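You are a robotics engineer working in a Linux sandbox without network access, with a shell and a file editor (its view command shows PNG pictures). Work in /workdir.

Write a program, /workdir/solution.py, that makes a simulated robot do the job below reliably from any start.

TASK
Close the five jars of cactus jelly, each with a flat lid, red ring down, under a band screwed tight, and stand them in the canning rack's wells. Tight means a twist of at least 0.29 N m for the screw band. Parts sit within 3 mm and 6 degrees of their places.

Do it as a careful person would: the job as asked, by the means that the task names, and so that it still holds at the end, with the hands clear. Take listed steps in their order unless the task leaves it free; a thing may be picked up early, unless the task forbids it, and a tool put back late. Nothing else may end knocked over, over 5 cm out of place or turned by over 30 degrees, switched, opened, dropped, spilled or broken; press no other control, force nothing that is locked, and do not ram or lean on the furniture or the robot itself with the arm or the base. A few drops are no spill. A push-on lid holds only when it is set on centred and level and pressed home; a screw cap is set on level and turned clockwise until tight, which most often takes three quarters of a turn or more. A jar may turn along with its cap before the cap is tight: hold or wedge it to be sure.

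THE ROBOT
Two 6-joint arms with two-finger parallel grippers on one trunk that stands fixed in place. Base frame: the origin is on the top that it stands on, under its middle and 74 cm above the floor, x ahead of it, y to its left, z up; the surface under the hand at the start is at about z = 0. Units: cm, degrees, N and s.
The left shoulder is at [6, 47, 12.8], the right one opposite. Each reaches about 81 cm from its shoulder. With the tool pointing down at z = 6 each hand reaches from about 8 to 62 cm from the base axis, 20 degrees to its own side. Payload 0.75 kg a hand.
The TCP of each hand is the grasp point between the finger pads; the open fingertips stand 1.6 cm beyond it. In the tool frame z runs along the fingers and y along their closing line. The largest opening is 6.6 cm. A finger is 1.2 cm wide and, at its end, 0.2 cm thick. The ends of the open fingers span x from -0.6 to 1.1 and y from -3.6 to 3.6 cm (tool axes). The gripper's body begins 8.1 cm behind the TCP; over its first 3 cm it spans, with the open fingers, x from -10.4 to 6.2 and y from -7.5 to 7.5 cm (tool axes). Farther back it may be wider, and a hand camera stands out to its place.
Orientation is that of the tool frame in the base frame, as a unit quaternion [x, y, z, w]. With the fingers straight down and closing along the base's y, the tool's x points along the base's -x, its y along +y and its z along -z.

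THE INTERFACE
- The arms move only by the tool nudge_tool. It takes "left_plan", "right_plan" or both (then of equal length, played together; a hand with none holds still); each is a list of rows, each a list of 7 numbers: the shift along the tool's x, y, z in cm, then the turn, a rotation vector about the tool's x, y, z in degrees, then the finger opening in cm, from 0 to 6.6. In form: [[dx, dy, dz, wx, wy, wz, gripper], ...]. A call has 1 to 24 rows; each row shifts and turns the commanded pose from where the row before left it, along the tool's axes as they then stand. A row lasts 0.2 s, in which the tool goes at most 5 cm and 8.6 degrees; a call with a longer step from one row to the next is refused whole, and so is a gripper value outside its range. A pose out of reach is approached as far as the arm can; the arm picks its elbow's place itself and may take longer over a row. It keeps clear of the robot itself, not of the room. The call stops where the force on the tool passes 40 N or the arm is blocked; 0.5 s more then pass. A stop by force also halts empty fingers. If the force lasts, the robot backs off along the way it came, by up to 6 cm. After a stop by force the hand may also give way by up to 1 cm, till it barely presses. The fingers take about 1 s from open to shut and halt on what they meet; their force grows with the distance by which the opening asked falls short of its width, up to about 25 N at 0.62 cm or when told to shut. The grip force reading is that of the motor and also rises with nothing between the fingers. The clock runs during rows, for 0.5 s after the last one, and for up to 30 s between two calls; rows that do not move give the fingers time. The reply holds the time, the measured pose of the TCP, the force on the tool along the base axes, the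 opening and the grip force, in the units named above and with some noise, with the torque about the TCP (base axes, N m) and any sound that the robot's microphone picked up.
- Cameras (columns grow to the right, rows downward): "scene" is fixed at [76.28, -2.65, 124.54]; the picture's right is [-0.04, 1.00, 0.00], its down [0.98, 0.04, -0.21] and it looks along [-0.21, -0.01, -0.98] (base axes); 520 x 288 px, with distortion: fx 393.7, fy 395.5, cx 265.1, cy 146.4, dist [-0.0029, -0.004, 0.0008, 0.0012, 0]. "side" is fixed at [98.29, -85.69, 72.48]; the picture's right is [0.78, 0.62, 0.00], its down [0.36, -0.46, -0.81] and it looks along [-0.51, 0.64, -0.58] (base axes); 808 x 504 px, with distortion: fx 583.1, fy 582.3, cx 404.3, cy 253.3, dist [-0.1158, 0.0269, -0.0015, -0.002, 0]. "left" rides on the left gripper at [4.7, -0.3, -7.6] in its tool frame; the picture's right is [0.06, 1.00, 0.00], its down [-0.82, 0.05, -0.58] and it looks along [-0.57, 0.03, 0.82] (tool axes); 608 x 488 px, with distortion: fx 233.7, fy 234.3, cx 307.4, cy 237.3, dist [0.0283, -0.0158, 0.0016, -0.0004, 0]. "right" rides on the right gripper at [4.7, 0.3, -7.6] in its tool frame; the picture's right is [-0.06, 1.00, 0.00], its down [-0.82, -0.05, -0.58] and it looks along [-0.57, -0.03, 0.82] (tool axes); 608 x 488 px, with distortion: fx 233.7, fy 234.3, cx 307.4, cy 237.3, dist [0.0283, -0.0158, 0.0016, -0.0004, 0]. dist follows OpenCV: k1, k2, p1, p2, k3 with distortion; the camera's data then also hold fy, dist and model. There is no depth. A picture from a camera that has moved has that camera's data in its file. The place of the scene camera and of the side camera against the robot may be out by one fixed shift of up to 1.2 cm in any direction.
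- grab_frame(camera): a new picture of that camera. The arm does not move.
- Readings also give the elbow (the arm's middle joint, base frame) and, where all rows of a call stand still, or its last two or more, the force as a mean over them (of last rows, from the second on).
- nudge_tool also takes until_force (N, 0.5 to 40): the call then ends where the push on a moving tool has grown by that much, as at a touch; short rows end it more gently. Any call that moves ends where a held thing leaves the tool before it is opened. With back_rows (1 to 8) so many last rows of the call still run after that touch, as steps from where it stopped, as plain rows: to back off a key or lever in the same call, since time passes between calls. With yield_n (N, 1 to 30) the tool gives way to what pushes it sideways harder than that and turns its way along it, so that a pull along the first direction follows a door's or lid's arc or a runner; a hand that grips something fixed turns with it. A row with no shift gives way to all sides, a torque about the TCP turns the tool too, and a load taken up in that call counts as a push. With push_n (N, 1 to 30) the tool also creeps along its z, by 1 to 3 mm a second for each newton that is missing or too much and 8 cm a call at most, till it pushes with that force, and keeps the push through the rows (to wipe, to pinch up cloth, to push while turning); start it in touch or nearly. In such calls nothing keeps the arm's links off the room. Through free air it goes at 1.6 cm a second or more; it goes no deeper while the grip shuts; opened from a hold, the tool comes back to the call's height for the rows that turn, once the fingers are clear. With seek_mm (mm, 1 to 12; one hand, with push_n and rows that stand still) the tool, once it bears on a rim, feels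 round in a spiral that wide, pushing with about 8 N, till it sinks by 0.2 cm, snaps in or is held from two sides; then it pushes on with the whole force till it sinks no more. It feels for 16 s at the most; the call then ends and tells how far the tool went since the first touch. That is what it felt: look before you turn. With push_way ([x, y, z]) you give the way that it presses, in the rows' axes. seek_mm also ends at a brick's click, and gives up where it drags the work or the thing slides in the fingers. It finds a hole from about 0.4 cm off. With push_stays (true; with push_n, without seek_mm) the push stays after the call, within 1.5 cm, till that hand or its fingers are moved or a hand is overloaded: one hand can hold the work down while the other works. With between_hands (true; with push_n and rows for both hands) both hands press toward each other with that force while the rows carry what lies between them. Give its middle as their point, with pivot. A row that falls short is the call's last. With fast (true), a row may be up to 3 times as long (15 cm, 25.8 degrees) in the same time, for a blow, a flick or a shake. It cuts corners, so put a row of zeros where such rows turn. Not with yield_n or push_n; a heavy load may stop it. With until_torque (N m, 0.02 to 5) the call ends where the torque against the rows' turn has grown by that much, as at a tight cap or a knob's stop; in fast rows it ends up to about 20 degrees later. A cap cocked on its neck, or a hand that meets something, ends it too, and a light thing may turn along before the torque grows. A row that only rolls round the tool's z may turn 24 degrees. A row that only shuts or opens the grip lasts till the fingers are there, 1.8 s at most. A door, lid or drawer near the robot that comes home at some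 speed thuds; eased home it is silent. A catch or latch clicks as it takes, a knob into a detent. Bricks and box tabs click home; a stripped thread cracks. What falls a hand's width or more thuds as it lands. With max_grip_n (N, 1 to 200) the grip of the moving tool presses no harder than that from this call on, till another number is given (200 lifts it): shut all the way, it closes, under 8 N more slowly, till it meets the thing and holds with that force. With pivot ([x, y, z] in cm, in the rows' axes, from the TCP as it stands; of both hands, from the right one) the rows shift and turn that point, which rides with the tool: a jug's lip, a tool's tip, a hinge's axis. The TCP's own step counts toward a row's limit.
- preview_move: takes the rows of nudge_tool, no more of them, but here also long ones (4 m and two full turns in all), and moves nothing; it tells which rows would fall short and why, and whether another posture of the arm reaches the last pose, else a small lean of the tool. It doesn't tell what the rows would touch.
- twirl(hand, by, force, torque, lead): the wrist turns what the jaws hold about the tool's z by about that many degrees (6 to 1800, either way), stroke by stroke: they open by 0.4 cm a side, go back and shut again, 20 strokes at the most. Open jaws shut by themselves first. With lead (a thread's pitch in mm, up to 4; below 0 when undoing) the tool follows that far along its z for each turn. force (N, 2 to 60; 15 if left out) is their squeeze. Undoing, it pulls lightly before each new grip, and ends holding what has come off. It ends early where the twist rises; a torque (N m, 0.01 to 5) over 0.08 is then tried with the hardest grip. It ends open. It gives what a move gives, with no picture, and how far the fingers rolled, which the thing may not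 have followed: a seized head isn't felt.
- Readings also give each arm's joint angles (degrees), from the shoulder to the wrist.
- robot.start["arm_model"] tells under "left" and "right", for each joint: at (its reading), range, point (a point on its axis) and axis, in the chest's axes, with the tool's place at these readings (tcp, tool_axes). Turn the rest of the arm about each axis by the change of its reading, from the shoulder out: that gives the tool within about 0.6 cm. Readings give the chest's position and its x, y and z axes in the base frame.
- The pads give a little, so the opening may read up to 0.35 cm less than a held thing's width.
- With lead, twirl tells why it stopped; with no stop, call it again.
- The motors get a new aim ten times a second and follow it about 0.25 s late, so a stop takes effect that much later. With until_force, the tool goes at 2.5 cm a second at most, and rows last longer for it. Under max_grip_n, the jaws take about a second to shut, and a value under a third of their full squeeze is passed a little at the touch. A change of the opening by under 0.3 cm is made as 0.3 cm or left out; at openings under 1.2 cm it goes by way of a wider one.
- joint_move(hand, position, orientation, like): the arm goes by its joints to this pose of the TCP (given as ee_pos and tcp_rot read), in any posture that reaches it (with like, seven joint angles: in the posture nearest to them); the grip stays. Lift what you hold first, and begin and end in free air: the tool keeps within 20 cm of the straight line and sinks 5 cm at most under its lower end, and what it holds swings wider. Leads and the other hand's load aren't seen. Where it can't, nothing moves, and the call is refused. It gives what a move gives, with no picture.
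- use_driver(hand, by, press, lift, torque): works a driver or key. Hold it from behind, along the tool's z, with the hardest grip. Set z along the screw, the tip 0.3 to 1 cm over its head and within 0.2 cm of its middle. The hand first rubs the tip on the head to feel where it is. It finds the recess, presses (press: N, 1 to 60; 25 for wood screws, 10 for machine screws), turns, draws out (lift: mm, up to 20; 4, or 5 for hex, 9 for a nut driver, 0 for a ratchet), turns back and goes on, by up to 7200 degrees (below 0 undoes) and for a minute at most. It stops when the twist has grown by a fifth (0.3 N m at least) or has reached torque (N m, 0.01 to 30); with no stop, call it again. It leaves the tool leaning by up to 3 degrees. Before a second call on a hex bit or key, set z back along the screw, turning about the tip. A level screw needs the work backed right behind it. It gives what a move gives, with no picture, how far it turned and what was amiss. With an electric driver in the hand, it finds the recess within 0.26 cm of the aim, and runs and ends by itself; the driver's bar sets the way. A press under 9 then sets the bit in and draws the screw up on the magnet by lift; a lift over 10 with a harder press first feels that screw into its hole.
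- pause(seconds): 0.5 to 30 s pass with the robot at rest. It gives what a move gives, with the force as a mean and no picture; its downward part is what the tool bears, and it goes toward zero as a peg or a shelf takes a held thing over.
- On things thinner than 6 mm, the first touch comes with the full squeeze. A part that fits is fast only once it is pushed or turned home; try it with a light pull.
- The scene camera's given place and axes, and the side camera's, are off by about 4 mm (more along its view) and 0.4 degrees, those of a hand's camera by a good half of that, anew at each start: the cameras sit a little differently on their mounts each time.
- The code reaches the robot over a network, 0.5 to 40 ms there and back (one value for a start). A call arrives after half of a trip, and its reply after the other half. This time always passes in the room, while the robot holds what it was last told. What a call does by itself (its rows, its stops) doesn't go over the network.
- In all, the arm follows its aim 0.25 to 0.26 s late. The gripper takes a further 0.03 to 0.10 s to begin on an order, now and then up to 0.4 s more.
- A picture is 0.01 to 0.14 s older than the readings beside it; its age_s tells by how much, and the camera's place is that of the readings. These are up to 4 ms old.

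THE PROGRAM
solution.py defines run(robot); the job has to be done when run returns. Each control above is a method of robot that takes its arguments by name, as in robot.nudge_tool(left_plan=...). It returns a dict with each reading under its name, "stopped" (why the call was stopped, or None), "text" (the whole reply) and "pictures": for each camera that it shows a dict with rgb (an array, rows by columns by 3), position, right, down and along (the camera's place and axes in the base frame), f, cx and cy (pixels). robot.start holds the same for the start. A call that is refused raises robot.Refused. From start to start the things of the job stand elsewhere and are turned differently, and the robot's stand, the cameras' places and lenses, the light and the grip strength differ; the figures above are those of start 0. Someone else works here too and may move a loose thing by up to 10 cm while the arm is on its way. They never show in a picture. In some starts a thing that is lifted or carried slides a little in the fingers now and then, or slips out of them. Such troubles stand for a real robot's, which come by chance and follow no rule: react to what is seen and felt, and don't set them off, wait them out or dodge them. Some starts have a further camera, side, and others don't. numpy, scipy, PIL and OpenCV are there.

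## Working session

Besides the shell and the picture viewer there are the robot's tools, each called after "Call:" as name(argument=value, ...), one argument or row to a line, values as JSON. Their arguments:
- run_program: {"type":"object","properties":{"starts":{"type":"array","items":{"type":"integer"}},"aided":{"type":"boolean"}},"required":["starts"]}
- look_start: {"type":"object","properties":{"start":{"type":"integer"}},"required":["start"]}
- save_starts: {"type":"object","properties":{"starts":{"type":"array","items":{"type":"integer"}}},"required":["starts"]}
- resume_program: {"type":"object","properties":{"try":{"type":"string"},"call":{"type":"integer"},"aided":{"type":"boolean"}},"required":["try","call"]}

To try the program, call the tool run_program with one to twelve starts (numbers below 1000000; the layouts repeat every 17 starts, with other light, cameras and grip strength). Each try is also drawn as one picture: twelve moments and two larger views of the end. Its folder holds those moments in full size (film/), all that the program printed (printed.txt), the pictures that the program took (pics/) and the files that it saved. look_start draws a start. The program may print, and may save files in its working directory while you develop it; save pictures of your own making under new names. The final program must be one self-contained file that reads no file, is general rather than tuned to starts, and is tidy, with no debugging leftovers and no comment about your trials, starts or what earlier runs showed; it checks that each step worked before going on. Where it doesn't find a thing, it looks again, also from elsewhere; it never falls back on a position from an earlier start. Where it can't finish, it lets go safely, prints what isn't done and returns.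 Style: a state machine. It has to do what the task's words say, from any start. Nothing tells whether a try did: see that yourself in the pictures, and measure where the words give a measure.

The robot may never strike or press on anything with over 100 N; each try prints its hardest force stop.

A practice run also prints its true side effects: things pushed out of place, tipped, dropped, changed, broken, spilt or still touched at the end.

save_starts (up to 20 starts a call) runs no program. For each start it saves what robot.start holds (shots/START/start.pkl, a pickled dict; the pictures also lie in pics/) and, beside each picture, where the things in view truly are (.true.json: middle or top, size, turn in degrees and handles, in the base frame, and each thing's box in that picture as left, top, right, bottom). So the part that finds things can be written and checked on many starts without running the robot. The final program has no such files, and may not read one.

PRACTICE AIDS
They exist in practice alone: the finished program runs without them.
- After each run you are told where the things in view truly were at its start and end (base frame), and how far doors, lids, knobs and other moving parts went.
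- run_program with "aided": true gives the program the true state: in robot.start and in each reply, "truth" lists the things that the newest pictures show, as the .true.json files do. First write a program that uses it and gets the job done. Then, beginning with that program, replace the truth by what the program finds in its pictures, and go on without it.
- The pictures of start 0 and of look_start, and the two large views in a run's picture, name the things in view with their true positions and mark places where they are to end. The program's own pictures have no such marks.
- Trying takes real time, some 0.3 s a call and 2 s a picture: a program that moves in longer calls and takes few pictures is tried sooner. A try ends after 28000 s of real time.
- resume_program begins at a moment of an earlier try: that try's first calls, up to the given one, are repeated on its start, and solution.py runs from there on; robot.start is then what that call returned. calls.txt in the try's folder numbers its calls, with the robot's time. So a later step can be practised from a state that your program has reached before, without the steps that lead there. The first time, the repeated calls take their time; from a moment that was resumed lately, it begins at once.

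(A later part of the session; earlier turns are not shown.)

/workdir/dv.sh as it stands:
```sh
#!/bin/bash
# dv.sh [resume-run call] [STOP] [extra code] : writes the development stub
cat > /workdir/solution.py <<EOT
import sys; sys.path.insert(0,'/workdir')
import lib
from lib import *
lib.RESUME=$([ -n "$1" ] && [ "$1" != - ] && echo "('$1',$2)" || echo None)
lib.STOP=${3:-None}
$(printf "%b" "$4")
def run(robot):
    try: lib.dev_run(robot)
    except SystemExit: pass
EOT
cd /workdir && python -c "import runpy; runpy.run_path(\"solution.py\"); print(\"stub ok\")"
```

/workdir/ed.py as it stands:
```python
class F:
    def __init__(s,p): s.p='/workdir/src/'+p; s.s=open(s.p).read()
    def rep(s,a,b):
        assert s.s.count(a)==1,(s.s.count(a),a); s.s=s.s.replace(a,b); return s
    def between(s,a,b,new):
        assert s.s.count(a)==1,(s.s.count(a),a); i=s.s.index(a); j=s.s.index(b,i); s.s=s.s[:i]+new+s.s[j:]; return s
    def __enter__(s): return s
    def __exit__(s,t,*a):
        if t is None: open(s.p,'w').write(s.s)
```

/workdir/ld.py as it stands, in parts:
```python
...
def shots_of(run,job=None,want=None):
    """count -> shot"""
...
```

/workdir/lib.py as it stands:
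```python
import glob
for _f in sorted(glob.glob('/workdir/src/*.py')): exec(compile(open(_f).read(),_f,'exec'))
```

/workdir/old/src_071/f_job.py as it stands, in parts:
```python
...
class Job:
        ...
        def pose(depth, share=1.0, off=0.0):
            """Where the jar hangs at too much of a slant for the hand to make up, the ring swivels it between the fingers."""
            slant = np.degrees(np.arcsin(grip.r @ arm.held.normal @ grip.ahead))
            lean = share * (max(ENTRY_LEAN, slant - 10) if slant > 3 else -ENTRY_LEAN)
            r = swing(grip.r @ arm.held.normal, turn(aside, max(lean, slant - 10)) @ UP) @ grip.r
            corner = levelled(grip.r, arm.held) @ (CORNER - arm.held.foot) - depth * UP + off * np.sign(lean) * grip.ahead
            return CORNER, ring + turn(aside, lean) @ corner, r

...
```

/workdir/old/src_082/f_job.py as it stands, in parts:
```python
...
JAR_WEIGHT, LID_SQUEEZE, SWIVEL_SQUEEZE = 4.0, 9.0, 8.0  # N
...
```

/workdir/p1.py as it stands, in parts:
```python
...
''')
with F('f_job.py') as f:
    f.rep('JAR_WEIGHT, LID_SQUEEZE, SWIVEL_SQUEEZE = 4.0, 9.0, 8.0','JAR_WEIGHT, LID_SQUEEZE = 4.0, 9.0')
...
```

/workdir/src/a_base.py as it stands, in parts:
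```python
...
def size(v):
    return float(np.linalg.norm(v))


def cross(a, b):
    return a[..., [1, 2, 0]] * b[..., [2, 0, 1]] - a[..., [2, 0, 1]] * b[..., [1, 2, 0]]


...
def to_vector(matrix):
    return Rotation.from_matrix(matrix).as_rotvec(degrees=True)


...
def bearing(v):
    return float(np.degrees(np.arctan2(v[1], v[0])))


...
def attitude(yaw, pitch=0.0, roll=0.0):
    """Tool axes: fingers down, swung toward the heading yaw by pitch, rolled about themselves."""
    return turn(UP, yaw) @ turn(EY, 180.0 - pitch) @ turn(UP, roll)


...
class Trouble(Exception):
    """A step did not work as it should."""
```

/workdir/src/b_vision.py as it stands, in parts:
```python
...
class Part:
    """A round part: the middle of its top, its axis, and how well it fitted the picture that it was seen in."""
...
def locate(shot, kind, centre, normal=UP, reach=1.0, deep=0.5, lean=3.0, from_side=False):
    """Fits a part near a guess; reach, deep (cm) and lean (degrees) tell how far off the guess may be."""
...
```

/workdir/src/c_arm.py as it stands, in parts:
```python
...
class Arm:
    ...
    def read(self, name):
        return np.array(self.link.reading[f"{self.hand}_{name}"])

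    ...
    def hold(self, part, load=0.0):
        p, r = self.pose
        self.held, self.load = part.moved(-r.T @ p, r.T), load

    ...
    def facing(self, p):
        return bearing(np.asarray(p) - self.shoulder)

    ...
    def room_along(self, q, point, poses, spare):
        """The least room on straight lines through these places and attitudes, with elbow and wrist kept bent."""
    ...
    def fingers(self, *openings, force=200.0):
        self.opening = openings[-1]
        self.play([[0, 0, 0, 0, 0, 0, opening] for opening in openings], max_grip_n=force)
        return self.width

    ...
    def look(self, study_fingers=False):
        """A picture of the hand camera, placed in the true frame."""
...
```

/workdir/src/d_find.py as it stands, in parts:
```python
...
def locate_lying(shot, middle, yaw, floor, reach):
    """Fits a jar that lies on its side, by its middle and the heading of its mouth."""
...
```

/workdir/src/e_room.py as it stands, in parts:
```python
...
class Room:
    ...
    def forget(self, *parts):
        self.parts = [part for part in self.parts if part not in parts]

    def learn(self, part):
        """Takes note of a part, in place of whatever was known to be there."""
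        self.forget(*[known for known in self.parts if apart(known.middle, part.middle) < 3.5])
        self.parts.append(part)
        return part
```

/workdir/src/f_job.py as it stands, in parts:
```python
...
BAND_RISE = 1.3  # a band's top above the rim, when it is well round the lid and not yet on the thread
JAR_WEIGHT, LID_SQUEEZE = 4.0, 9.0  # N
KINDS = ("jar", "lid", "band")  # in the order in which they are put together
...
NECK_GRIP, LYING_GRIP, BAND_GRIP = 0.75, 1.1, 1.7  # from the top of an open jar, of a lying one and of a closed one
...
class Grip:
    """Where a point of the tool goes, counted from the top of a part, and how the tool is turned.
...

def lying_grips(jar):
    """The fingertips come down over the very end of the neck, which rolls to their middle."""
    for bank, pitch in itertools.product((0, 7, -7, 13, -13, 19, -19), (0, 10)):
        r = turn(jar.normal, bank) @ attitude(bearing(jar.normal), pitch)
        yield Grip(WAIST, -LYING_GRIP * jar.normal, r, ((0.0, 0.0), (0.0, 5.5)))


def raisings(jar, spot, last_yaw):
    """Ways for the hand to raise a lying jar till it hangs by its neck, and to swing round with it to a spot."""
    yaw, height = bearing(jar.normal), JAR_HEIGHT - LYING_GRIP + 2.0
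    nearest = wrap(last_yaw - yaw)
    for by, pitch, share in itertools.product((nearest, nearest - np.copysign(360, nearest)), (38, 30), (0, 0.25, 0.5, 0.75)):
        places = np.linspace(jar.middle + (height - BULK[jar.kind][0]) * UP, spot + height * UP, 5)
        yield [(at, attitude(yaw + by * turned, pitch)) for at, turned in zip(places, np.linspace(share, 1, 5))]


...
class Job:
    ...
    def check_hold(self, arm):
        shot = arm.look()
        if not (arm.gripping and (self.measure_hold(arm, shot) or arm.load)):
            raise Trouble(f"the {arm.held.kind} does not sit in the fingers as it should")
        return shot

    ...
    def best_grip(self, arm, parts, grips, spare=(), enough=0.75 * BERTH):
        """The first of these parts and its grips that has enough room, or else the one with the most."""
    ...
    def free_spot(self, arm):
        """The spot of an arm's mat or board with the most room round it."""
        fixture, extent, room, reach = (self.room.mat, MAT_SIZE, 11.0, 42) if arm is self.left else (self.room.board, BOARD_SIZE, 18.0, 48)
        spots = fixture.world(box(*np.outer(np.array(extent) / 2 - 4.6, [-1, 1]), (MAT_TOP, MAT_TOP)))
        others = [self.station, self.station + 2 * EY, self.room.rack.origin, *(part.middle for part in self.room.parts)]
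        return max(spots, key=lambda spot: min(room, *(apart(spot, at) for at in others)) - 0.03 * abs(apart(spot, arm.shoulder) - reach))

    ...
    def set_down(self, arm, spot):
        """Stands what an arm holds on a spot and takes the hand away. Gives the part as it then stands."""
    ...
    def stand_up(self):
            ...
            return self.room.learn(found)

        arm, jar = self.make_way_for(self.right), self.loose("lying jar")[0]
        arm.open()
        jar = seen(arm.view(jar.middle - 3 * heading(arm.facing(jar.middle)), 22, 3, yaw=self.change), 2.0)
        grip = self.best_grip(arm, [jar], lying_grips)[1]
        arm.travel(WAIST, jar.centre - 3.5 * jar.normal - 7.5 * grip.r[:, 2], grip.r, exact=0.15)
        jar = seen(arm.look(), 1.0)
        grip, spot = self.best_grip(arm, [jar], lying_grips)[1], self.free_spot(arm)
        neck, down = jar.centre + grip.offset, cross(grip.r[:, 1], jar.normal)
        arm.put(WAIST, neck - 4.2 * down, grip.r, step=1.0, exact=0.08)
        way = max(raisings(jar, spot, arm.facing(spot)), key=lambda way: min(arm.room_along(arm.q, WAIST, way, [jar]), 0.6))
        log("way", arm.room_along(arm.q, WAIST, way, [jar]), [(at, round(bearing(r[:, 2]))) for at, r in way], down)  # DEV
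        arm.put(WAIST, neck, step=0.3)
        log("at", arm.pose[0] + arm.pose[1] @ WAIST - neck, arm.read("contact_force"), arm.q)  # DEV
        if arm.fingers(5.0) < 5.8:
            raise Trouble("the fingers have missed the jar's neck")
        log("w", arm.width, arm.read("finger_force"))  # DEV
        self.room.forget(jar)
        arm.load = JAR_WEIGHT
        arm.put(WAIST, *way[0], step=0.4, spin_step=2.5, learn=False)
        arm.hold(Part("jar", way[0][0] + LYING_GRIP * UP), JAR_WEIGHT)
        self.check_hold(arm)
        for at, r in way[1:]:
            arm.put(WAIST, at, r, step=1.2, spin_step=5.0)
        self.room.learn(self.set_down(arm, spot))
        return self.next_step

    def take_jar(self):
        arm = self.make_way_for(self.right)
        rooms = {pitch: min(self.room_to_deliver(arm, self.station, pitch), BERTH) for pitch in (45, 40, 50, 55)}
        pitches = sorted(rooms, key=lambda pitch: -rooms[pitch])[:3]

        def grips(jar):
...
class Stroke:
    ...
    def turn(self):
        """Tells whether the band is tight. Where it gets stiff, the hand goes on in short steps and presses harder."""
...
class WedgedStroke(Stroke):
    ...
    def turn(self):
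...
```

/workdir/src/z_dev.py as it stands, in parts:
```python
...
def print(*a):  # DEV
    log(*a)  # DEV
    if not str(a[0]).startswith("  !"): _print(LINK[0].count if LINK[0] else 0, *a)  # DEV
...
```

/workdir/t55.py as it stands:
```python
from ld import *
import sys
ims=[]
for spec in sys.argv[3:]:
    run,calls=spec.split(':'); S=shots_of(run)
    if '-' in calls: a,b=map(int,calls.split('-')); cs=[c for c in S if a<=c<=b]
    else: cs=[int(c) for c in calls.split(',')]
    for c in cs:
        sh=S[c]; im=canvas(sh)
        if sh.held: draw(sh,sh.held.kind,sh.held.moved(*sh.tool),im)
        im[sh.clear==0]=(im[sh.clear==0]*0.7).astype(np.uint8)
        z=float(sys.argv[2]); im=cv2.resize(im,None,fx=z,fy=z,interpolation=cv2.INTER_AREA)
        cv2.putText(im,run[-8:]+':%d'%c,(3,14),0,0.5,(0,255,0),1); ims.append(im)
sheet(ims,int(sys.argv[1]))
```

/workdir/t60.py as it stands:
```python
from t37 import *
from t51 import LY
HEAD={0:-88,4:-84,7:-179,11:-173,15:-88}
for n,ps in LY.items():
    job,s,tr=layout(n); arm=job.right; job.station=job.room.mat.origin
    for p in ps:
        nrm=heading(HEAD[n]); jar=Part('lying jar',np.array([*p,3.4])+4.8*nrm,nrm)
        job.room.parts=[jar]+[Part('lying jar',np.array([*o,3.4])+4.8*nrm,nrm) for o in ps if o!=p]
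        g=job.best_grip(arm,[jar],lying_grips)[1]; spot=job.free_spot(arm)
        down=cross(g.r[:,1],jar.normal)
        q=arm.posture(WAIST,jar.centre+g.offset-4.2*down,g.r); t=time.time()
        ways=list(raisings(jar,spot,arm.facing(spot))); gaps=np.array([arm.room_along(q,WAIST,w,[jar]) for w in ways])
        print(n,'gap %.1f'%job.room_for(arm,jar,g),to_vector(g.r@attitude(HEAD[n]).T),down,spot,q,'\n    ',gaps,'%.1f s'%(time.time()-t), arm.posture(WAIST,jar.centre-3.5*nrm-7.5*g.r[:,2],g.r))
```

```bash
cd /workdir; for s in 0 4 7 11 15; do echo "--- $s"; grep -v calibrated runs/083_start$s/log.txt | tail -n +5 | cut -c1-260; done
```

```text
--- 0
55 new lying jar [ 32.6  -61.23   3.4 ] lean 90.0 q 0.61 0.75 | true [32.1, -56.2, 3.4] d [ 0.37 -0.23 -0.  ] tilt 90
55 == choose_station t 112 real 132
55 station [37.13 16.51  1.  ] 15
55 == next_step t 112 real 133
55 == stand_up t 112 real 133
57 lying lying jar [ 32.33 -61.07   3.4 ] lean 90.0 q 0.51 1.00 | true [32.1, -56.2, 3.4] d [ 0.23 -0.07 -0.  ] tilt 90
60 lying lying jar [ 32.57 -61.07   3.4 ] lean 90.0 q 0.43 0.97 | true [32.1, -56.2, 3.4] d [ 0.33 -0.07  0.  ] tilt 90
63 way 0.8359821778080907 [(array([ 32.43, -56.27,  10.5 ]), -88), (array([ 36.76, -52.9 ,  10.75]), -65), (array([ 41.09, -49.52,  11.  ]), -41), (array([ 45.42, -46.14,  11.25]), -18), (array([ 49.75, -42.76,  11.5 ]), 6)] [ 0.  0. -1.]
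64 at [ 0.1   0.11 -0.02] [ 0.5 -0.8  3.5] [-29.37   2.72 127.9    3.    50.05  56.88]
65 w 6.21 25.4
67 hold jar q 0.50 0.52 moved [ 0.42  0.13 -0.29] 2.1 w 6.21 25.3 ahead/up [-1.45  1.8 ] True
67 hold jar [ 32.85 -56.15  11.31] lean 2.1 q 0.50 0.52 | true [32.6, -55.8, 6.6] d [ 0.29 -0.17 -0.09] tilt 3
73 hold jar q 0.52 0.54 moved [-0.08 -0.03 -0.  ] 0.2 w 6.21 25.0 ahead/up [-1.61  1.73] True
73 hold jar [ 49.71 -42.8   13.78] lean 0.1 q 0.52 0.54 | true [49.4, -42.8, 9.1] d [ 0.32  0.   -0.12] tilt 0
80 == next_step t 151 real 182
81 end jar [ 49.75 -42.76  10.6 ] lean 0.0 q 0.00 0.00 | true [49.5, -42.5, 5.8] d [ 0.25 -0.26  0.  ] tilt 0
--- 4
53 new lying jar [ 63.51 -68.43   3.4 ] lean 90.0 q 0.58 0.64 | true [64.4, -62.7, 3.4] d [-1.25 -0.95 -0.  ] tilt 90
53 == choose_station t 110 real 131
53 station [38.    9.52  1.  ] 15
53 == next_step t 110 real 131
53 == stand_up t 110 real 131
55 lying lying jar [ 63.67 -68.39   3.4 ] lean 90.0 q 0.69 1.00 | true [64.4, -62.7, 3.4] d [-1.21 -0.91 -0.  ] tilt 90
58 lying lying jar [ 63.76 -68.49   3.4 ] lean 90.0 q 0.53 1.00 | true [64.4, -62.7, 3.4] d [-1.09 -1.01  0.  ] tilt 90
61 way 1.0743327721697928 [(array([ 63.31, -63.71,  10.5 ]), -85), (array([ 62.35, -59.32,  10.75]), -63), (array([ 61.39, -54.94,  11.  ]), -42), (array([ 60.43, -50.56,  11.25]), -20), (array([ 59.47, -46.18,  11.5 ]), 1)] [ 0.22  0.02 -0.97]
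62 at [ 0.35 -0.35  1.37] [-13.7   2.6   6.9] [-22.91  53.97  39.54   9.91  70.79  59.57]
63 w 6.56 33.0
65 hold jar q 0.20 0.56 moved [ 0.2   0.44 -0.25] 9.3 w 6.56 33.3 ahead/up [-1.3   2.86] True
65 hold jar q 0.23 0.57 moved [ 0.22 -0.59 -1.22] 19.6 w 6.56 33.3 ahead/up [-0.28  1.9 ] True
71 hold jar q 0.23 0.96 moved [0.73 0.33 0.42] 5.9 w 6.53 33.1 ahead/up [-0.12  3.54] True
71 hold jar q 0.20 0.77 moved [-1.37 -0.2   0.51] 51.4 w 6.53 33.1 ahead/up [-2.24  3.63] True
79 == next_step t 151 real 191
80 end jar [ 59.47 -46.18  10.6 ] lean 0.0 q 0.00 0.00 | true [61.0, -45.5, 6.3] d [-1.53 -0.68 -0.5 ] tilt 13
--- 7
57 new lying jar [ 22.67 -38.36   3.4 ] lean 90.0 q 0.52 1.00 | true [28.3, -37.9, 3.4] d [-0.84 -0.37 -0.  ] tilt 90
57 == choose_station t 118 real 139
57 station [38.5  10.47  1.  ] 15
57 == next_step t 118 real 140
57 == stand_up t 118 real 140
59 lying lying jar [ 22.62 -38.46   3.4 ] lean 90.0 q 0.55 1.00 | true [28.3, -37.9, 3.4] d [-0.88 -0.46 -0.  ] tilt 90
59   ! little room right 0.98
64 lying lying jar [ 22.51 -38.13   3.4 ] lean 90.0 q 0.53 0.86 | true [28.3, -37.9, 3.4] d [-0.99 -0.15  0.  ] tilt 90
64   ! little room right 0.71
66 way 1.0673840692962906 [(array([ 27.31, -38.05,  10.5 ]), -179), (array([ 36.4 , -40.39,  10.75]), 136), (array([ 45.48, -42.74,  11.  ]), 90), (array([ 54.56, -45.09,  11.25]), 45), (array([ 63.65, -47.44,  11.5 ]), 0)] [-0.    0.12 -0.99]
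67 at [-0.05  0.16  0.03] [1.  0.  2.6] [  20.99  -19.47  152.1    12.09   42.89 -171.19]
68 w 6.17 33.3
70 hold jar q 0.21 0.59 moved [-0.1  -0.39  0.64] 7.5 w 6.17 32.8 ahead/up [-1.06  3.21] True
70 hold jar q 0.49 0.35 moved [-0.12 -0.02 -0.41] 21.2 w 6.17 32.8 ahead/up [-1.05  2.16] True
70 hold jar [ 27.2  -38.07  11.19] lean 21.2 q 0.49 0.35 | true [30.0, -38.0, 6.6] d [-1.07 -0.14  0.11] tilt 20
77 hold jar q 0.15 0.53 moved [ 0.67 -0.04  0.22] 7.6 w 6.14 33.1 ahead/up [-1.11  1.87] True
77 hold jar q 0.30 0.55 moved [-0.43  0.15 -0.51] 22.7 w 6.14 33.1 ahead/up [-2.21  1.14] True
85 == next_step t 176 real 220
86 end jar [ 63.65 -47.44  10.6 ] lean 0.0 q 0.00 0.00 | true [66.7, -48.4, 5.8] d [-3.05  0.96  0.  ] tilt 0
--- 11
64 new lid [64.9  10.16  2.7 ] lean 0.9 q 0.68 1.00 | true [65.1, 10.1, 2.4] d [-0.2   0.05  0.12] tilt 0
69 new lying jar [ 22.7 -54.    3.4] lean 90.0 q 0.54 0.72 | true [27.3, -53.0, 3.4] d [ 0.14 -0.28 -0.  ] tilt 90
69 == choose_station t 138 real 160
69 station [42.84  8.92  1.  ] 15
69 == next_step t 138 real 161
69 == stand_up t 138 real 161
71 lying lying jar [ 22.73 -53.87   3.4 ] lean 90.0 q 0.62 1.00 | true [27.3, -53.0, 3.4] d [ 0.18 -0.23 -0.  ] tilt 90
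75 lying lying jar [ 22.64 -53.87   3.4 ] lean 90.0 q 0.56 1.00 | true [27.3, -53.0, 3.4] d [ 0.1  -0.22  0.  ] tilt 90
77 way 1.6782025338831765 [(array([ 27.4 , -53.22,  10.5 ]), -172), (array([ 30.63, -52.25,  10.75]), -130), (array([ 33.86, -51.29,  11.  ]), -88), (array([ 37.09, -50.32,  11.25]), -46), (array([ 40.32, -49.35,  11.5 ]), -4)] [ 0. -0. -1.]
78 at [ 0.07  0.05 -0.09] [ 0.9 -1.7  3. ] [-24.11 -18.48 151.33   3.08  47.78 147.58]
79 w 6.18 26.3
81 hold jar q 0.13 0.73 moved [ 0.03 -0.39  0.23] 0.5 w 6.18 26.0 ahead/up [-1.15  2.62] True
81 hold jar q 0.51 0.43 moved [-0.25 -0.43 -0.11] 23.8 w 6.18 26.0 ahead/up [-0.87  2.28] True
81 hold jar [ 27.15 -53.66  11.49] lean 23.8 q 0.51 0.43 | true [29.2, -53.4, 7.2] d [-0.12 -0.05 -0.1 ] tilt 25
88 hold jar q 0.41 0.44 moved [-0.44 -0.07  0.52] 0.5 w 6.18 26.4 ahead/up [-2.15  2.27] True
88 hold jar q 0.41 0.44 moved [-0.44 -0.07  0.52] 0.5 w 6.18 26.4 ahead/up [-2.15  2.27] True
88 hold jar [ 39.74 -49.23  13.98] lean 0.2 q 0.41 0.44 | true [39.7, -49.1, 8.6] d [ 0.04 -0.11  0.58] tilt 1
94 == next_step t 192 real 232
95 end jar [ 40.32 -49.35  10.6 ] lean 0.0 q 0.00 0.00 | true [40.1, -49.3, 5.8] d [ 0.22 -0.05  0.  ] tilt 0
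--- 15
55 new lying jar [ 32.92 -63.53   3.4 ] lean 90.0 q 0.61 0.67 | true [33.1, -58.5, 3.4] d [-0.13 -0.23 -0.  ] tilt 90
55 new lying jar [ 44.63 -63.52   3.4 ] lean 90.0 q 0.63 1.00 | true [44.9, -58.4, 3.4] d [-0.16 -0.32 -0.  ] tilt 90
55 == choose_station t 114 real 131
55 station [37.44 12.91  1.  ] 15
55 == next_step t 114 real 131
55 == stand_up t 114 real 131
57 lying lying jar [ 32.88 -63.36   3.4 ] lean 90.0 q 0.63 1.00 | true [33.1, -58.5, 3.4] d [-0.18 -0.06 -0.  ] tilt 90
60 lying lying jar [ 32.94 -63.43   3.4 ] lean 90.0 q 0.49 1.00 | true [33.1, -58.5, 3.4] d [-0.1  -0.14  0.  ] tilt 90
61 way 1.3822411695456698 [(array([ 33.  , -58.64,  10.5 ]), -91), (array([ 39.72, -52.24,  10.75]), -64), (array([ 46.45, -45.84,  11.  ]), -38), (array([ 53.17, -39.44,  11.25]), -12), (array([ 59.9 , -33.05,  11.5 ]), 14)] [ 0. -0. -1.]
62 at [ 0.09 -0.26  0.01] [ 0.1 -1.2  2.8] [-30.94   5.39 124.28  -1.19  50.01  63.  ]
63 w 6.19 33.2
65 hold jar q 0.19 0.74 moved [ 0.15 -0.14 -0.02] 6.4 w 6.18 32.6 ahead/up [-1.33  2.26] True
65 hold jar q 0.23 0.48 moved [0.21 0.52 1.79] 16.7 w 6.18 32.6 ahead/up [-1.98  4.07] True
71 hold jar q 0.17 0.58 moved [-0.46  0.17  0.86] 3.2 w 6.18 33.0 ahead/up [-1.85  3.16] True
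71 hold jar q 0.25 0.58 moved [-0.25  0.43  0.96] 7.1 w 6.18 33.0 ahead/up [-1.58  3.25] True
77 == next_step t 155 real 191
77 == stand_up t 155 real 191
79 lying lying jar [ 44.68 -63.32   3.4 ] lean 90.0 q 0.50 1.00 | true [44.9, -58.4, 3.4] d [-0.26 -0.12 -0.  ] tilt 90
84 lying lying jar [ 44.82 -63.41   3.4 ] lean 90.0 q 0.51 1.00 | true [44.9, -58.4, 3.4] d [-0.18 -0.21  0.  ] tilt 90
90 way 1.7254864443322135 [(array([ 44.72, -58.61,  10.5 ]), -89), (array([ 44.94, -53.95,  10.75]), -64), (array([ 45.17, -49.28,  11.  ]), -39), (array([ 45.39, -44.61,  11.25]), -15), (array([ 45.62, -39.95,  11.5 ]), 10)] [ 0.  0. -1.]
91 at [ 0.05 -0.06  0.05] [ 0.2 -1.   2.6] [-22.02  21.58  99.57  -1.43  58.53  70.11]
92 w 6.21 33.5
94 hold jar q 0.13 0.78 moved [0.08 0.06 0.01] 3.9 w 6.21 32.8 ahead/up [-1.5   2.33] True
94 hold jar q 0.13 0.80 moved [-0.05  1.15  0.01] 37.9 w 6.21 32.8 ahead/up [-2.59  2.33] True
100 hold jar q 0.09 0.66 moved [-0.22  0.01  0.33] 2.3 w 6.21 33.0 ahead/up [-1.62  2.67] True
100 hold jar q 0.14 0.69 moved [0.8  0.28 1.12] 9.4 w 6.21 33.0 ahead/up [-0.58  3.46] True
109 == next_step t 199 real 253
110 end jar [ 45.62 -39.95  10.6 ] lean 0.0 q 0.00 0.00 | true [45.0, -39.5, 4.4] d [ 0.62 -0.45  1.4 ] tilt 90
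```

```bash
cd /workdir && OMP_NUM_THREADS=1 python t55.py 4 0.7 083_start0:67,73 083_start4:65,71 083_start7:70,77 083_start11:81,88 083_start15:65,71,94,100; grep -h "jelly" runs/083_start15/printed.txt | head -3
```

```text
(no output)
```

View /workdir/w/a.png

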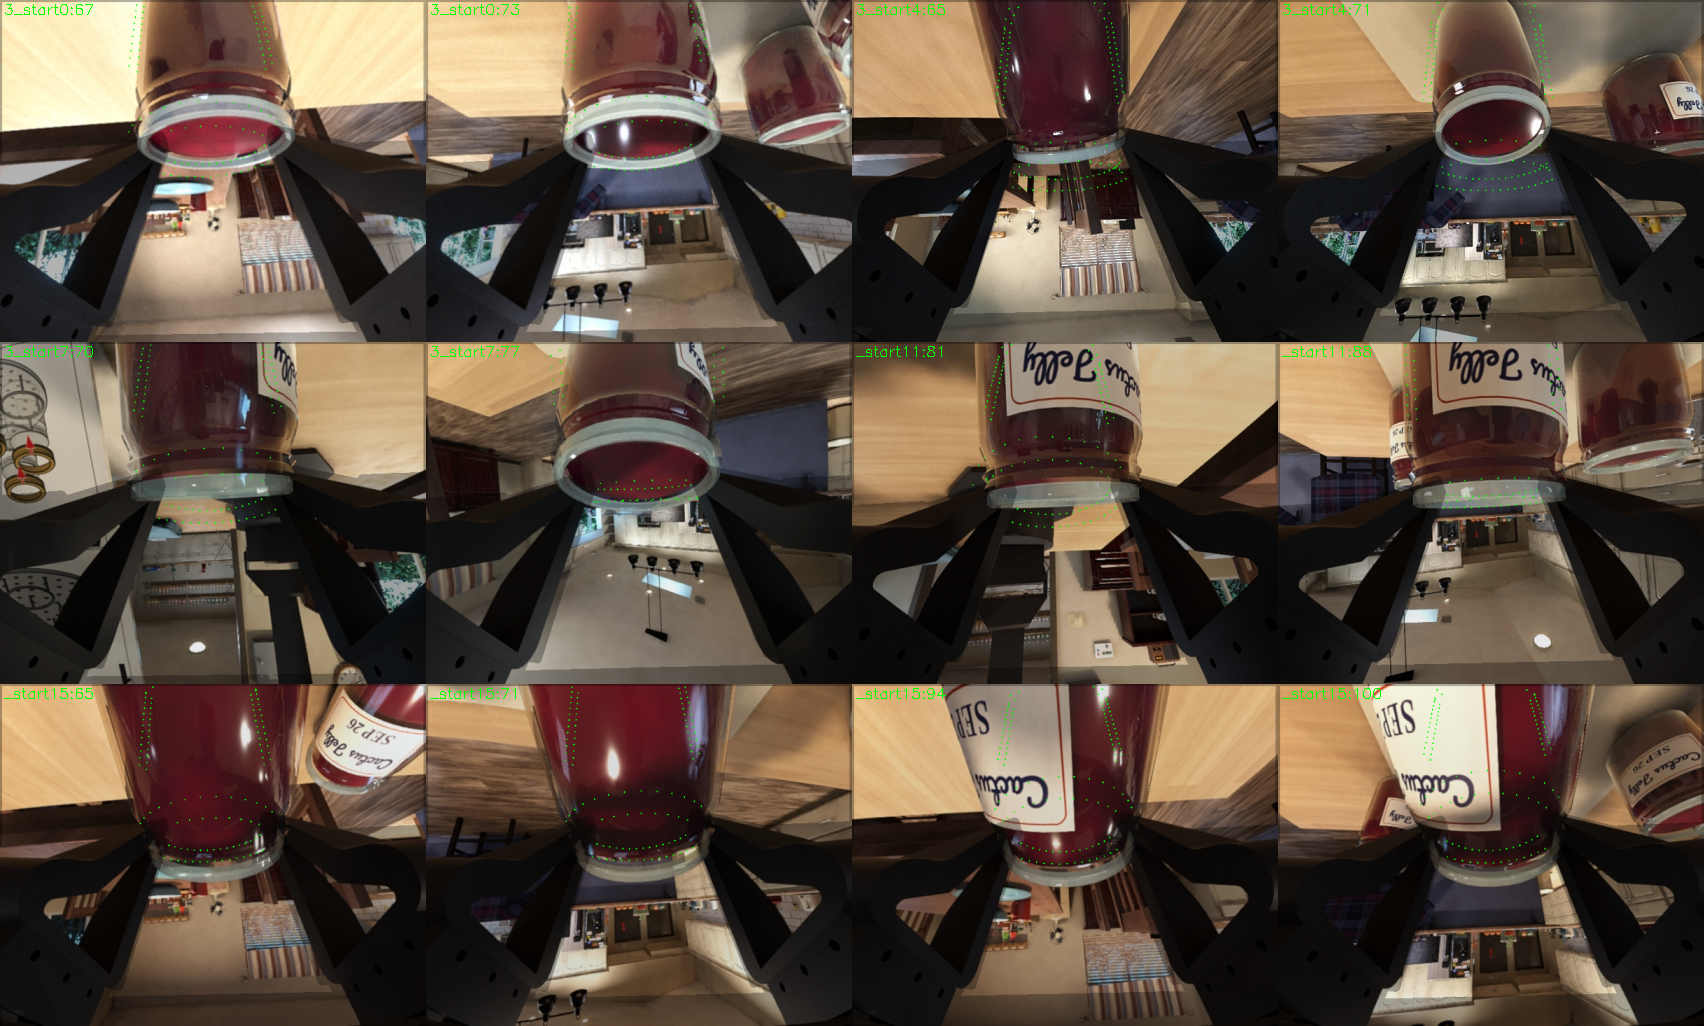

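```bash
cd /workdir && cat > t61.py <<'E'
from ld import *
for run,cs,mid,hd in (('083_start0',(57,60),(32.5,-56.3),-88),('082_start0',(57,60),(32.5,-56.3),-88),('083_start4',(55,58),(63.3,-63.7),-84),('082_start4',(55,59),(63.3,-63.4),-84),('083_start7',(59,64),(27.3,-38.1),-179),('083_start11',(71,75),(27.4,-53.2),-172),('083_start15',(57,60),(33,-58.6),-90),('083_start15',(79,84),(44.7,-58.6),-89)):
    S=shots_of(run)
    for c in cs:
        sh=S[c]; f=locate_lying(sh,np.array([*mid,3.4]),hd,0,1.0); g=f
        for k in range(2): g=locate(sh,'lying jar',g.centre,g.normal,0.0,1.0,1.0)
        print(run,c,f.centre,'q %.2f'%f.quality,'free',g.centre,g.middle,'q %.2f'%g.quality,'dist %.0f'%size(f.centre-sh.origin))
E
OMP_NUM_THREADS=1 python -u t61.py
```

```text
083_start0 57 [ 32.33 -61.06   3.4 ] q 0.50 free [ 32.39 -61.08   3.3 ] [ 32.38 -56.28   3.28] q 0.50 dist 23
083_start0 60 [ 32.59 -61.07   3.4 ] q 0.43 free [ 32.57 -61.1    3.21] [ 32.43 -56.3    3.19] q 0.41 dist 16
082_start0 57 [ 32.55 -61.13   3.4 ] q 0.60 free [ 32.64 -61.16   3.14] [ 32.5  -56.36   3.15] q 0.59 dist 23
082_start0 60 [ 32.5  -61.17   3.4 ] q 0.45 free [ 32.41 -61.55   2.35] [ 32.31 -56.75   2.37] q 0.46 dist 16
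083_start4 55 [ 63.67 -68.39   3.4 ] q 0.69 free [ 63.67 -68.38   3.32] [ 63.19 -63.61   3.39] q 0.68 dist 25
083_start4 58 [ 63.75 -68.49   3.4 ] q 0.51 free [ 63.75 -68.53   3.19] [ 63.33 -63.75   3.27] q 0.52 dist 17
082_start4 55 [ 63.66 -68.17   3.4 ] q 0.61 free [ 63.6  -68.14   3.57] [ 63.16 -63.36   3.53] q 0.57 dist 23
082_start4 59 [ 63.67 -68.24   3.4 ] q 0.63 free [ 63.7  -68.3    3.11] [ 63.28 -63.52   3.19] q 0.61 dist 17
083_start7 59 [ 22.62 -38.46   3.4 ] q 0.55 free [ 22.62 -38.46   3.39] [ 27.42 -38.35   3.4 ] q 0.55 dist 21
083_start7 64 [ 22.51 -38.13   3.4 ] q 0.53 free [ 22.51 -38.13   3.43] [ 27.31 -38.04   3.4 ] q 0.53 dist 16
083_start11 71 [ 22.73 -53.87   3.4 ] q 0.62 free [ 22.68 -53.86   3.53] [ 27.44 -53.21   3.52] q 0.60 dist 22
083_start11 75 [ 22.64 -53.87   3.4 ] q 0.56 free [ 22.65 -53.88   3.4 ] [ 27.4  -53.22   3.45] q 0.53 dist 16
083_start15 57 [ 32.88 -63.36   3.4 ] q 0.63 free [ 32.88 -63.39   3.27] [ 32.94 -58.6    3.31] q 0.60 dist 24
083_start15 60 [ 32.94 -63.43   3.4 ] q 0.49 free [ 32.93 -63.45   3.34] [ 33.   -58.65   3.34] q 0.49 dist 17
083_start15 79 [ 44.68 -63.32   3.4 ] q 0.50 free [ 44.61 -63.29   3.62] [ 44.58 -58.49   3.6 ] q 0.53 dist 23
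083_start15 84 [ 44.82 -63.41   3.4 ] q 0.51 free [ 44.82 -63.43   3.32] [ 44.71 -58.63   3.3 ] q 0.51 dist 17
```

```bash
cd /workdir && cat > p2.py <<'E'
from ed import F
with F('f_job.py') as f:
    f.rep('JAR_WEIGHT, LID_SQUEEZE = 4.0, 9.0','JAR_WEIGHT, LID_SQUEEZE, SWIVEL_SQUEEZE = 4.0, 9.0, 7.0')
    f.between('def lying_grips','def raisings','''def lying_grips(jar):
    """The fingers come down before the mouth, as low as they can, and slide onto the neck."""
    for bank, pitch in itertools.product((0, 7, -7, 13, -13, 19, -19), (-10, 10)):
        r = turn(jar.normal, bank) @ attitude(bearing(jar.normal), pitch)
        yield Grip(WAIST, -LYING_GRIP * jar.normal, r, ((0.0, 0.0), (2.6, 0.0), (2.6, 4.2)))


''')
    f.between('''        grip, spot = self.best_grip(arm, [jar], lying_grips)[1], self.free_spot(arm)''','''        self.room.learn(self.set_down(arm, spot))''','''        grip, spot = self.best_grip(arm, [jar], lying_grips)[1], self.free_spot(arm)
        across, neck = grip.r[:, 1], jar.centre + grip.offset
        low = neck + (0.7 - 3.3 * abs(across[2])) * cross(across, jar.normal) + self.change / 60 * across
        arm.put(WAIST, jar.centre + grip.stops[2], grip.r, step=1.0)
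        way = max(raisings(jar, spot, arm.facing(spot)), key=lambda way: min(arm.room_along(arm.q, WAIST, way, [jar]), 0.6))
        log("way", arm.room_along(arm.q, WAIST, way, [jar]), [(at, round(bearing(r[:, 2]))) for at, r in way], low - neck, to_vector(grip.r @ attitude(bearing(jar.normal)).T))  # DEV
        arm.put(WAIST, low + 2.6 * jar.normal, step=0.6, exact=0.06)
        arm.put(WAIST, low + 1.4 * jar.normal, step=0.35, exact=0.08)
        arm.put(WAIST, low, step=0.3)
        log("at", arm.pose[0] + arm.pose[1] @ WAIST - low, arm.read("contact_force"), arm.q)  # DEV
        arm.put(WAIST, neck, step=0.3)
        if arm.fingers(5.0, force=SWIVEL_SQUEEZE) < 5.8:
            raise Trouble("the fingers have missed the jar's neck")
        log("w", arm.width, arm.read("finger_force"))  # DEV
        arm.look()  # DEV
        self.room.forget(jar)
        arm.load = JAR_WEIGHT
        arm.put(WAIST, *way[0], step=0.4, spin_step=2.5, learn=False)
        log("w", arm.width, arm.read("finger_force"))  # DEV
        arm.fingers(4.5)
        arm.hold(Part("jar", way[0][0] + LYING_GRIP * UP), JAR_WEIGHT)
        self.check_hold(arm)
        for at, r in way[1:]:
            arm.put(WAIST, at, r, step=1.2, spin_step=5.0)
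''')
E
python p2.py && sed -i 's/q=arm.posture(WAIST,jar.centre+g.offset-4.2\*down,g.r)/q=arm.posture(WAIST,jar.centre+g.stops[2],g.r)/' t60.py && OMP_NUM_THREADS=1 python -u t60.py 3 && ./dv.sh - - "lambda job,name: name in ('take_jar','take_lid','take_band')" "lib.HALT=True\nimport e12"
```

```text
0 gap 23.5 [9.99 0.35 0.  ] [ 0.  0. -1.] [ 52.41 -33.73   1.  ] [-37.32   3.46 118.23   8.57  64.96  46.55] 
     [0.91 0.86 0.72 0.43 2.07 1.98 1.77 1.52 -inf -inf -inf 0.91 -inf -inf -inf 2.07] 0.7 s [-32.03  -3.38 119.67   8.87  69.59  52.39]
4 gap 22.9 [ -8.55 -13.94  -1.13] [ 0.22  0.02 -0.97] [ 52.72 -36.45   1.  ] [-20.44  56.    30.35  -3.29  77.66  64.9 ] 
     [0.53 0.53 0.53 0.53 0.34 0.53 0.53 0.53 -inf -inf -inf -inf -inf -inf -inf -inf] 0.5 s [-15.23  40.89  53.01  -4.92  70.51  70.86]
7 gap 1.3 [13.14 -9.73 -1.13] [-0.    0.22 -0.97] [ 53.18 -39.56   1.  ] [  22.11  -39.25  156.41   10.97   49.18 -163.99] 
     [ 0.93  0.92  0.88  0.68  0.91  0.85  0.97 -0.23  -inf  -inf  -inf  -inf  -inf  -inf  -inf  -inf] 1.0 s [  11.36  -34.64  147.74   13.14   55.19 -172.  ]
11 gap 25.3 [ 1.22 -9.93 -0.  ] [ 0. -0. -1.] [ 51.27 -32.42   1.  ] [-35.04 -38.72 155.06   8.06  56.44 133.86] 
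     [-inf -inf -inf -inf -inf -inf -inf -inf 0.92 0.91 0.85 0.68 2.1  2.07 1.99 1.73] 0.9 s [-25.96 -34.7  146.31   6.29  60.1  144.23]
15 gap 3.3 [9.99 0.35 0.  ] [ 0.  0. -1.] [ 52.08 -33.44   1.  ] [-29.65  23.49  88.68   8.91  73.33  55.32] 
     [0.93 0.9  0.79 0.48 2.12 2.06 1.88 1.61 -inf -inf -inf 0.95 -inf -inf -inf 2.13] 0.7 s [-25.49  18.08  90.71   9.17  76.05  59.86]
15 gap 3.1 [9.99 0.35 0.  ] [ 0.  0. -1.] [ 52.08 -33.44   1.  ] [-39.26   7.13 113.33   8.22  66.42  44.93] 
     [0.9  0.84 0.68 0.44 2.05 1.96 1.72 1.53 -inf -inf -inf 0.9  -inf -inf -inf 2.07] 0.7 s [-34.45   0.31 115.29   8.55  70.61  50.2 ]
stub ok
```

```bash
cd /workdir && cat > p3.py <<'E'
from ed import F
with F('f_job.py') as f:
    f.rep('''        yield Grip(WAIST, -LYING_GRIP * jar.normal, r, ((0.0, 0.0), (2.6, 0.0), (2.6, 4.2)))''','''        low = min(3.3 * abs(r[2, 1]) - 0.7, 0.0)
        yield Grip(WAIST, -LYING_GRIP * jar.normal, r, ((2.6, 4.2), (2.6, low), (1.4, low), (0.0, low), (0.0, 0.0)))''')
    f.between('''        across, neck = grip.r[:, 1], jar.centre + grip.offset''','''        if arm.fingers(5.0, force=SWIVEL''','''        above, *slide, neck = jar.centre + grip.stops + self.change / 60 * grip.r[:, 1]
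        arm.put(WAIST, above, grip.r, step=1.0)
        way = max(raisings(jar, spot, arm.facing(spot)), key=lambda way: min(arm.room_along(arm.q, WAIST, way, [jar]), 0.6))
        log("way", arm.room_along(arm.q, WAIST, way, [jar]), [(at, round(bearing(r[:, 2]))) for at, r in way], to_vector(grip.r @ attitude(bearing(jar.normal)).T))  # DEV
        for at, exact in zip([*slide, neck], (0.06, 0.08, None, None)):
            arm.put(WAIST, at, step=0.35, exact=exact)
            log("at", arm.pose[0] + arm.pose[1] @ WAIST - at, arm.read("contact_force"), arm.q)  # DEV
''')
E
python p3.py && sed -i 's/g.stops\[2\]/g.stops[0]/' t60.py && echo "print(arm.model.limits)" >> t60.py && OMP_NUM_THREADS=1 python -u t60.py 3 && ./dv.sh - - "lambda job,name: name in ('take_jar','take_lid','take_band')" "lib.HALT=True\nimport e12"
```

```text
0 gap 23.5 [9.99 0.35 0.  ] [ 0.  0. -1.] [ 52.41 -33.73   1.  ] [-37.32   3.46 118.23   8.57  64.96  46.55] 
     [0.91 0.86 0.72 0.43 2.07 1.98 1.77 1.52 -inf -inf -inf 0.91 -inf -inf -inf 2.07] 0.7 s [-32.03  -3.38 119.67   8.87  69.59  52.39]
4 gap 22.9 [ -8.55 -13.94  -1.13] [ 0.22  0.02 -0.97] [ 52.72 -36.45   1.  ] [-20.44  56.    30.35  -3.29  77.66  64.9 ] 
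     [0.53 0.53 0.53 0.53 0.34 0.53 0.53 0.53 -inf -inf -inf -inf -inf -inf -inf -inf] 0.5 s [-15.23  40.89  53.01  -4.92  70.51  70.86]
7 gap 1.3 [13.14 -9.73 -1.13] [-0.    0.22 -0.97] [ 53.18 -39.56   1.  ] [  22.11  -39.25  156.41   10.97   49.18 -163.99] 
     [ 0.93  0.92  0.88  0.68  0.91  0.85  0.97 -0.23  -inf  -inf  -inf  -inf  -inf  -inf  -inf  -inf] 1.0 s [  11.36  -34.64  147.74   13.14   55.19 -172.  ]
11 gap 25.3 [ 1.22 -9.93 -0.  ] [ 0. -0. -1.] [ 51.27 -32.42   1.  ] [-35.04 -38.72 155.06   8.06  56.44 133.86] 
     [-inf -inf -inf -inf -inf -inf -inf -inf 0.92 0.91 0.85 0.68 2.1  2.07 1.99 1.73] 0.8 s [-25.96 -34.7  146.31   6.29  60.1  144.23]
15 gap 2.8 [9.99 0.35 0.  ] [ 0.  0. -1.] [ 52.08 -33.44   1.  ] [-29.65  23.49  88.68   8.91  73.33  55.32] 
     [0.93 0.9  0.79 0.48 2.12 2.06 1.88 1.61 -inf -inf -inf 0.95 -inf -inf -inf 2.13] 0.6 s [-25.49  18.08  90.71   9.17  76.05  59.86]
15 gap 2.6 [9.99 0.35 0.  ] [ 0.  0. -1.] [ 52.08 -33.44   1.  ] [-39.26   7.13 113.33   8.22  66.42  44.93] 
     [0.9  0.84 0.68 0.44 2.05 1.96 1.72 1.53 -inf -inf -inf 0.9  -inf -inf -inf 2.07] 0.6 s [-34.45   0.31 115.29   8.55  70.61  50.2 ]
[[-175.  175.]
 [-104.   70.]
 [   2.  178.]
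 [-175.  175.]
 [-105.  126.]
 [-175.  175.]]
stub ok
```

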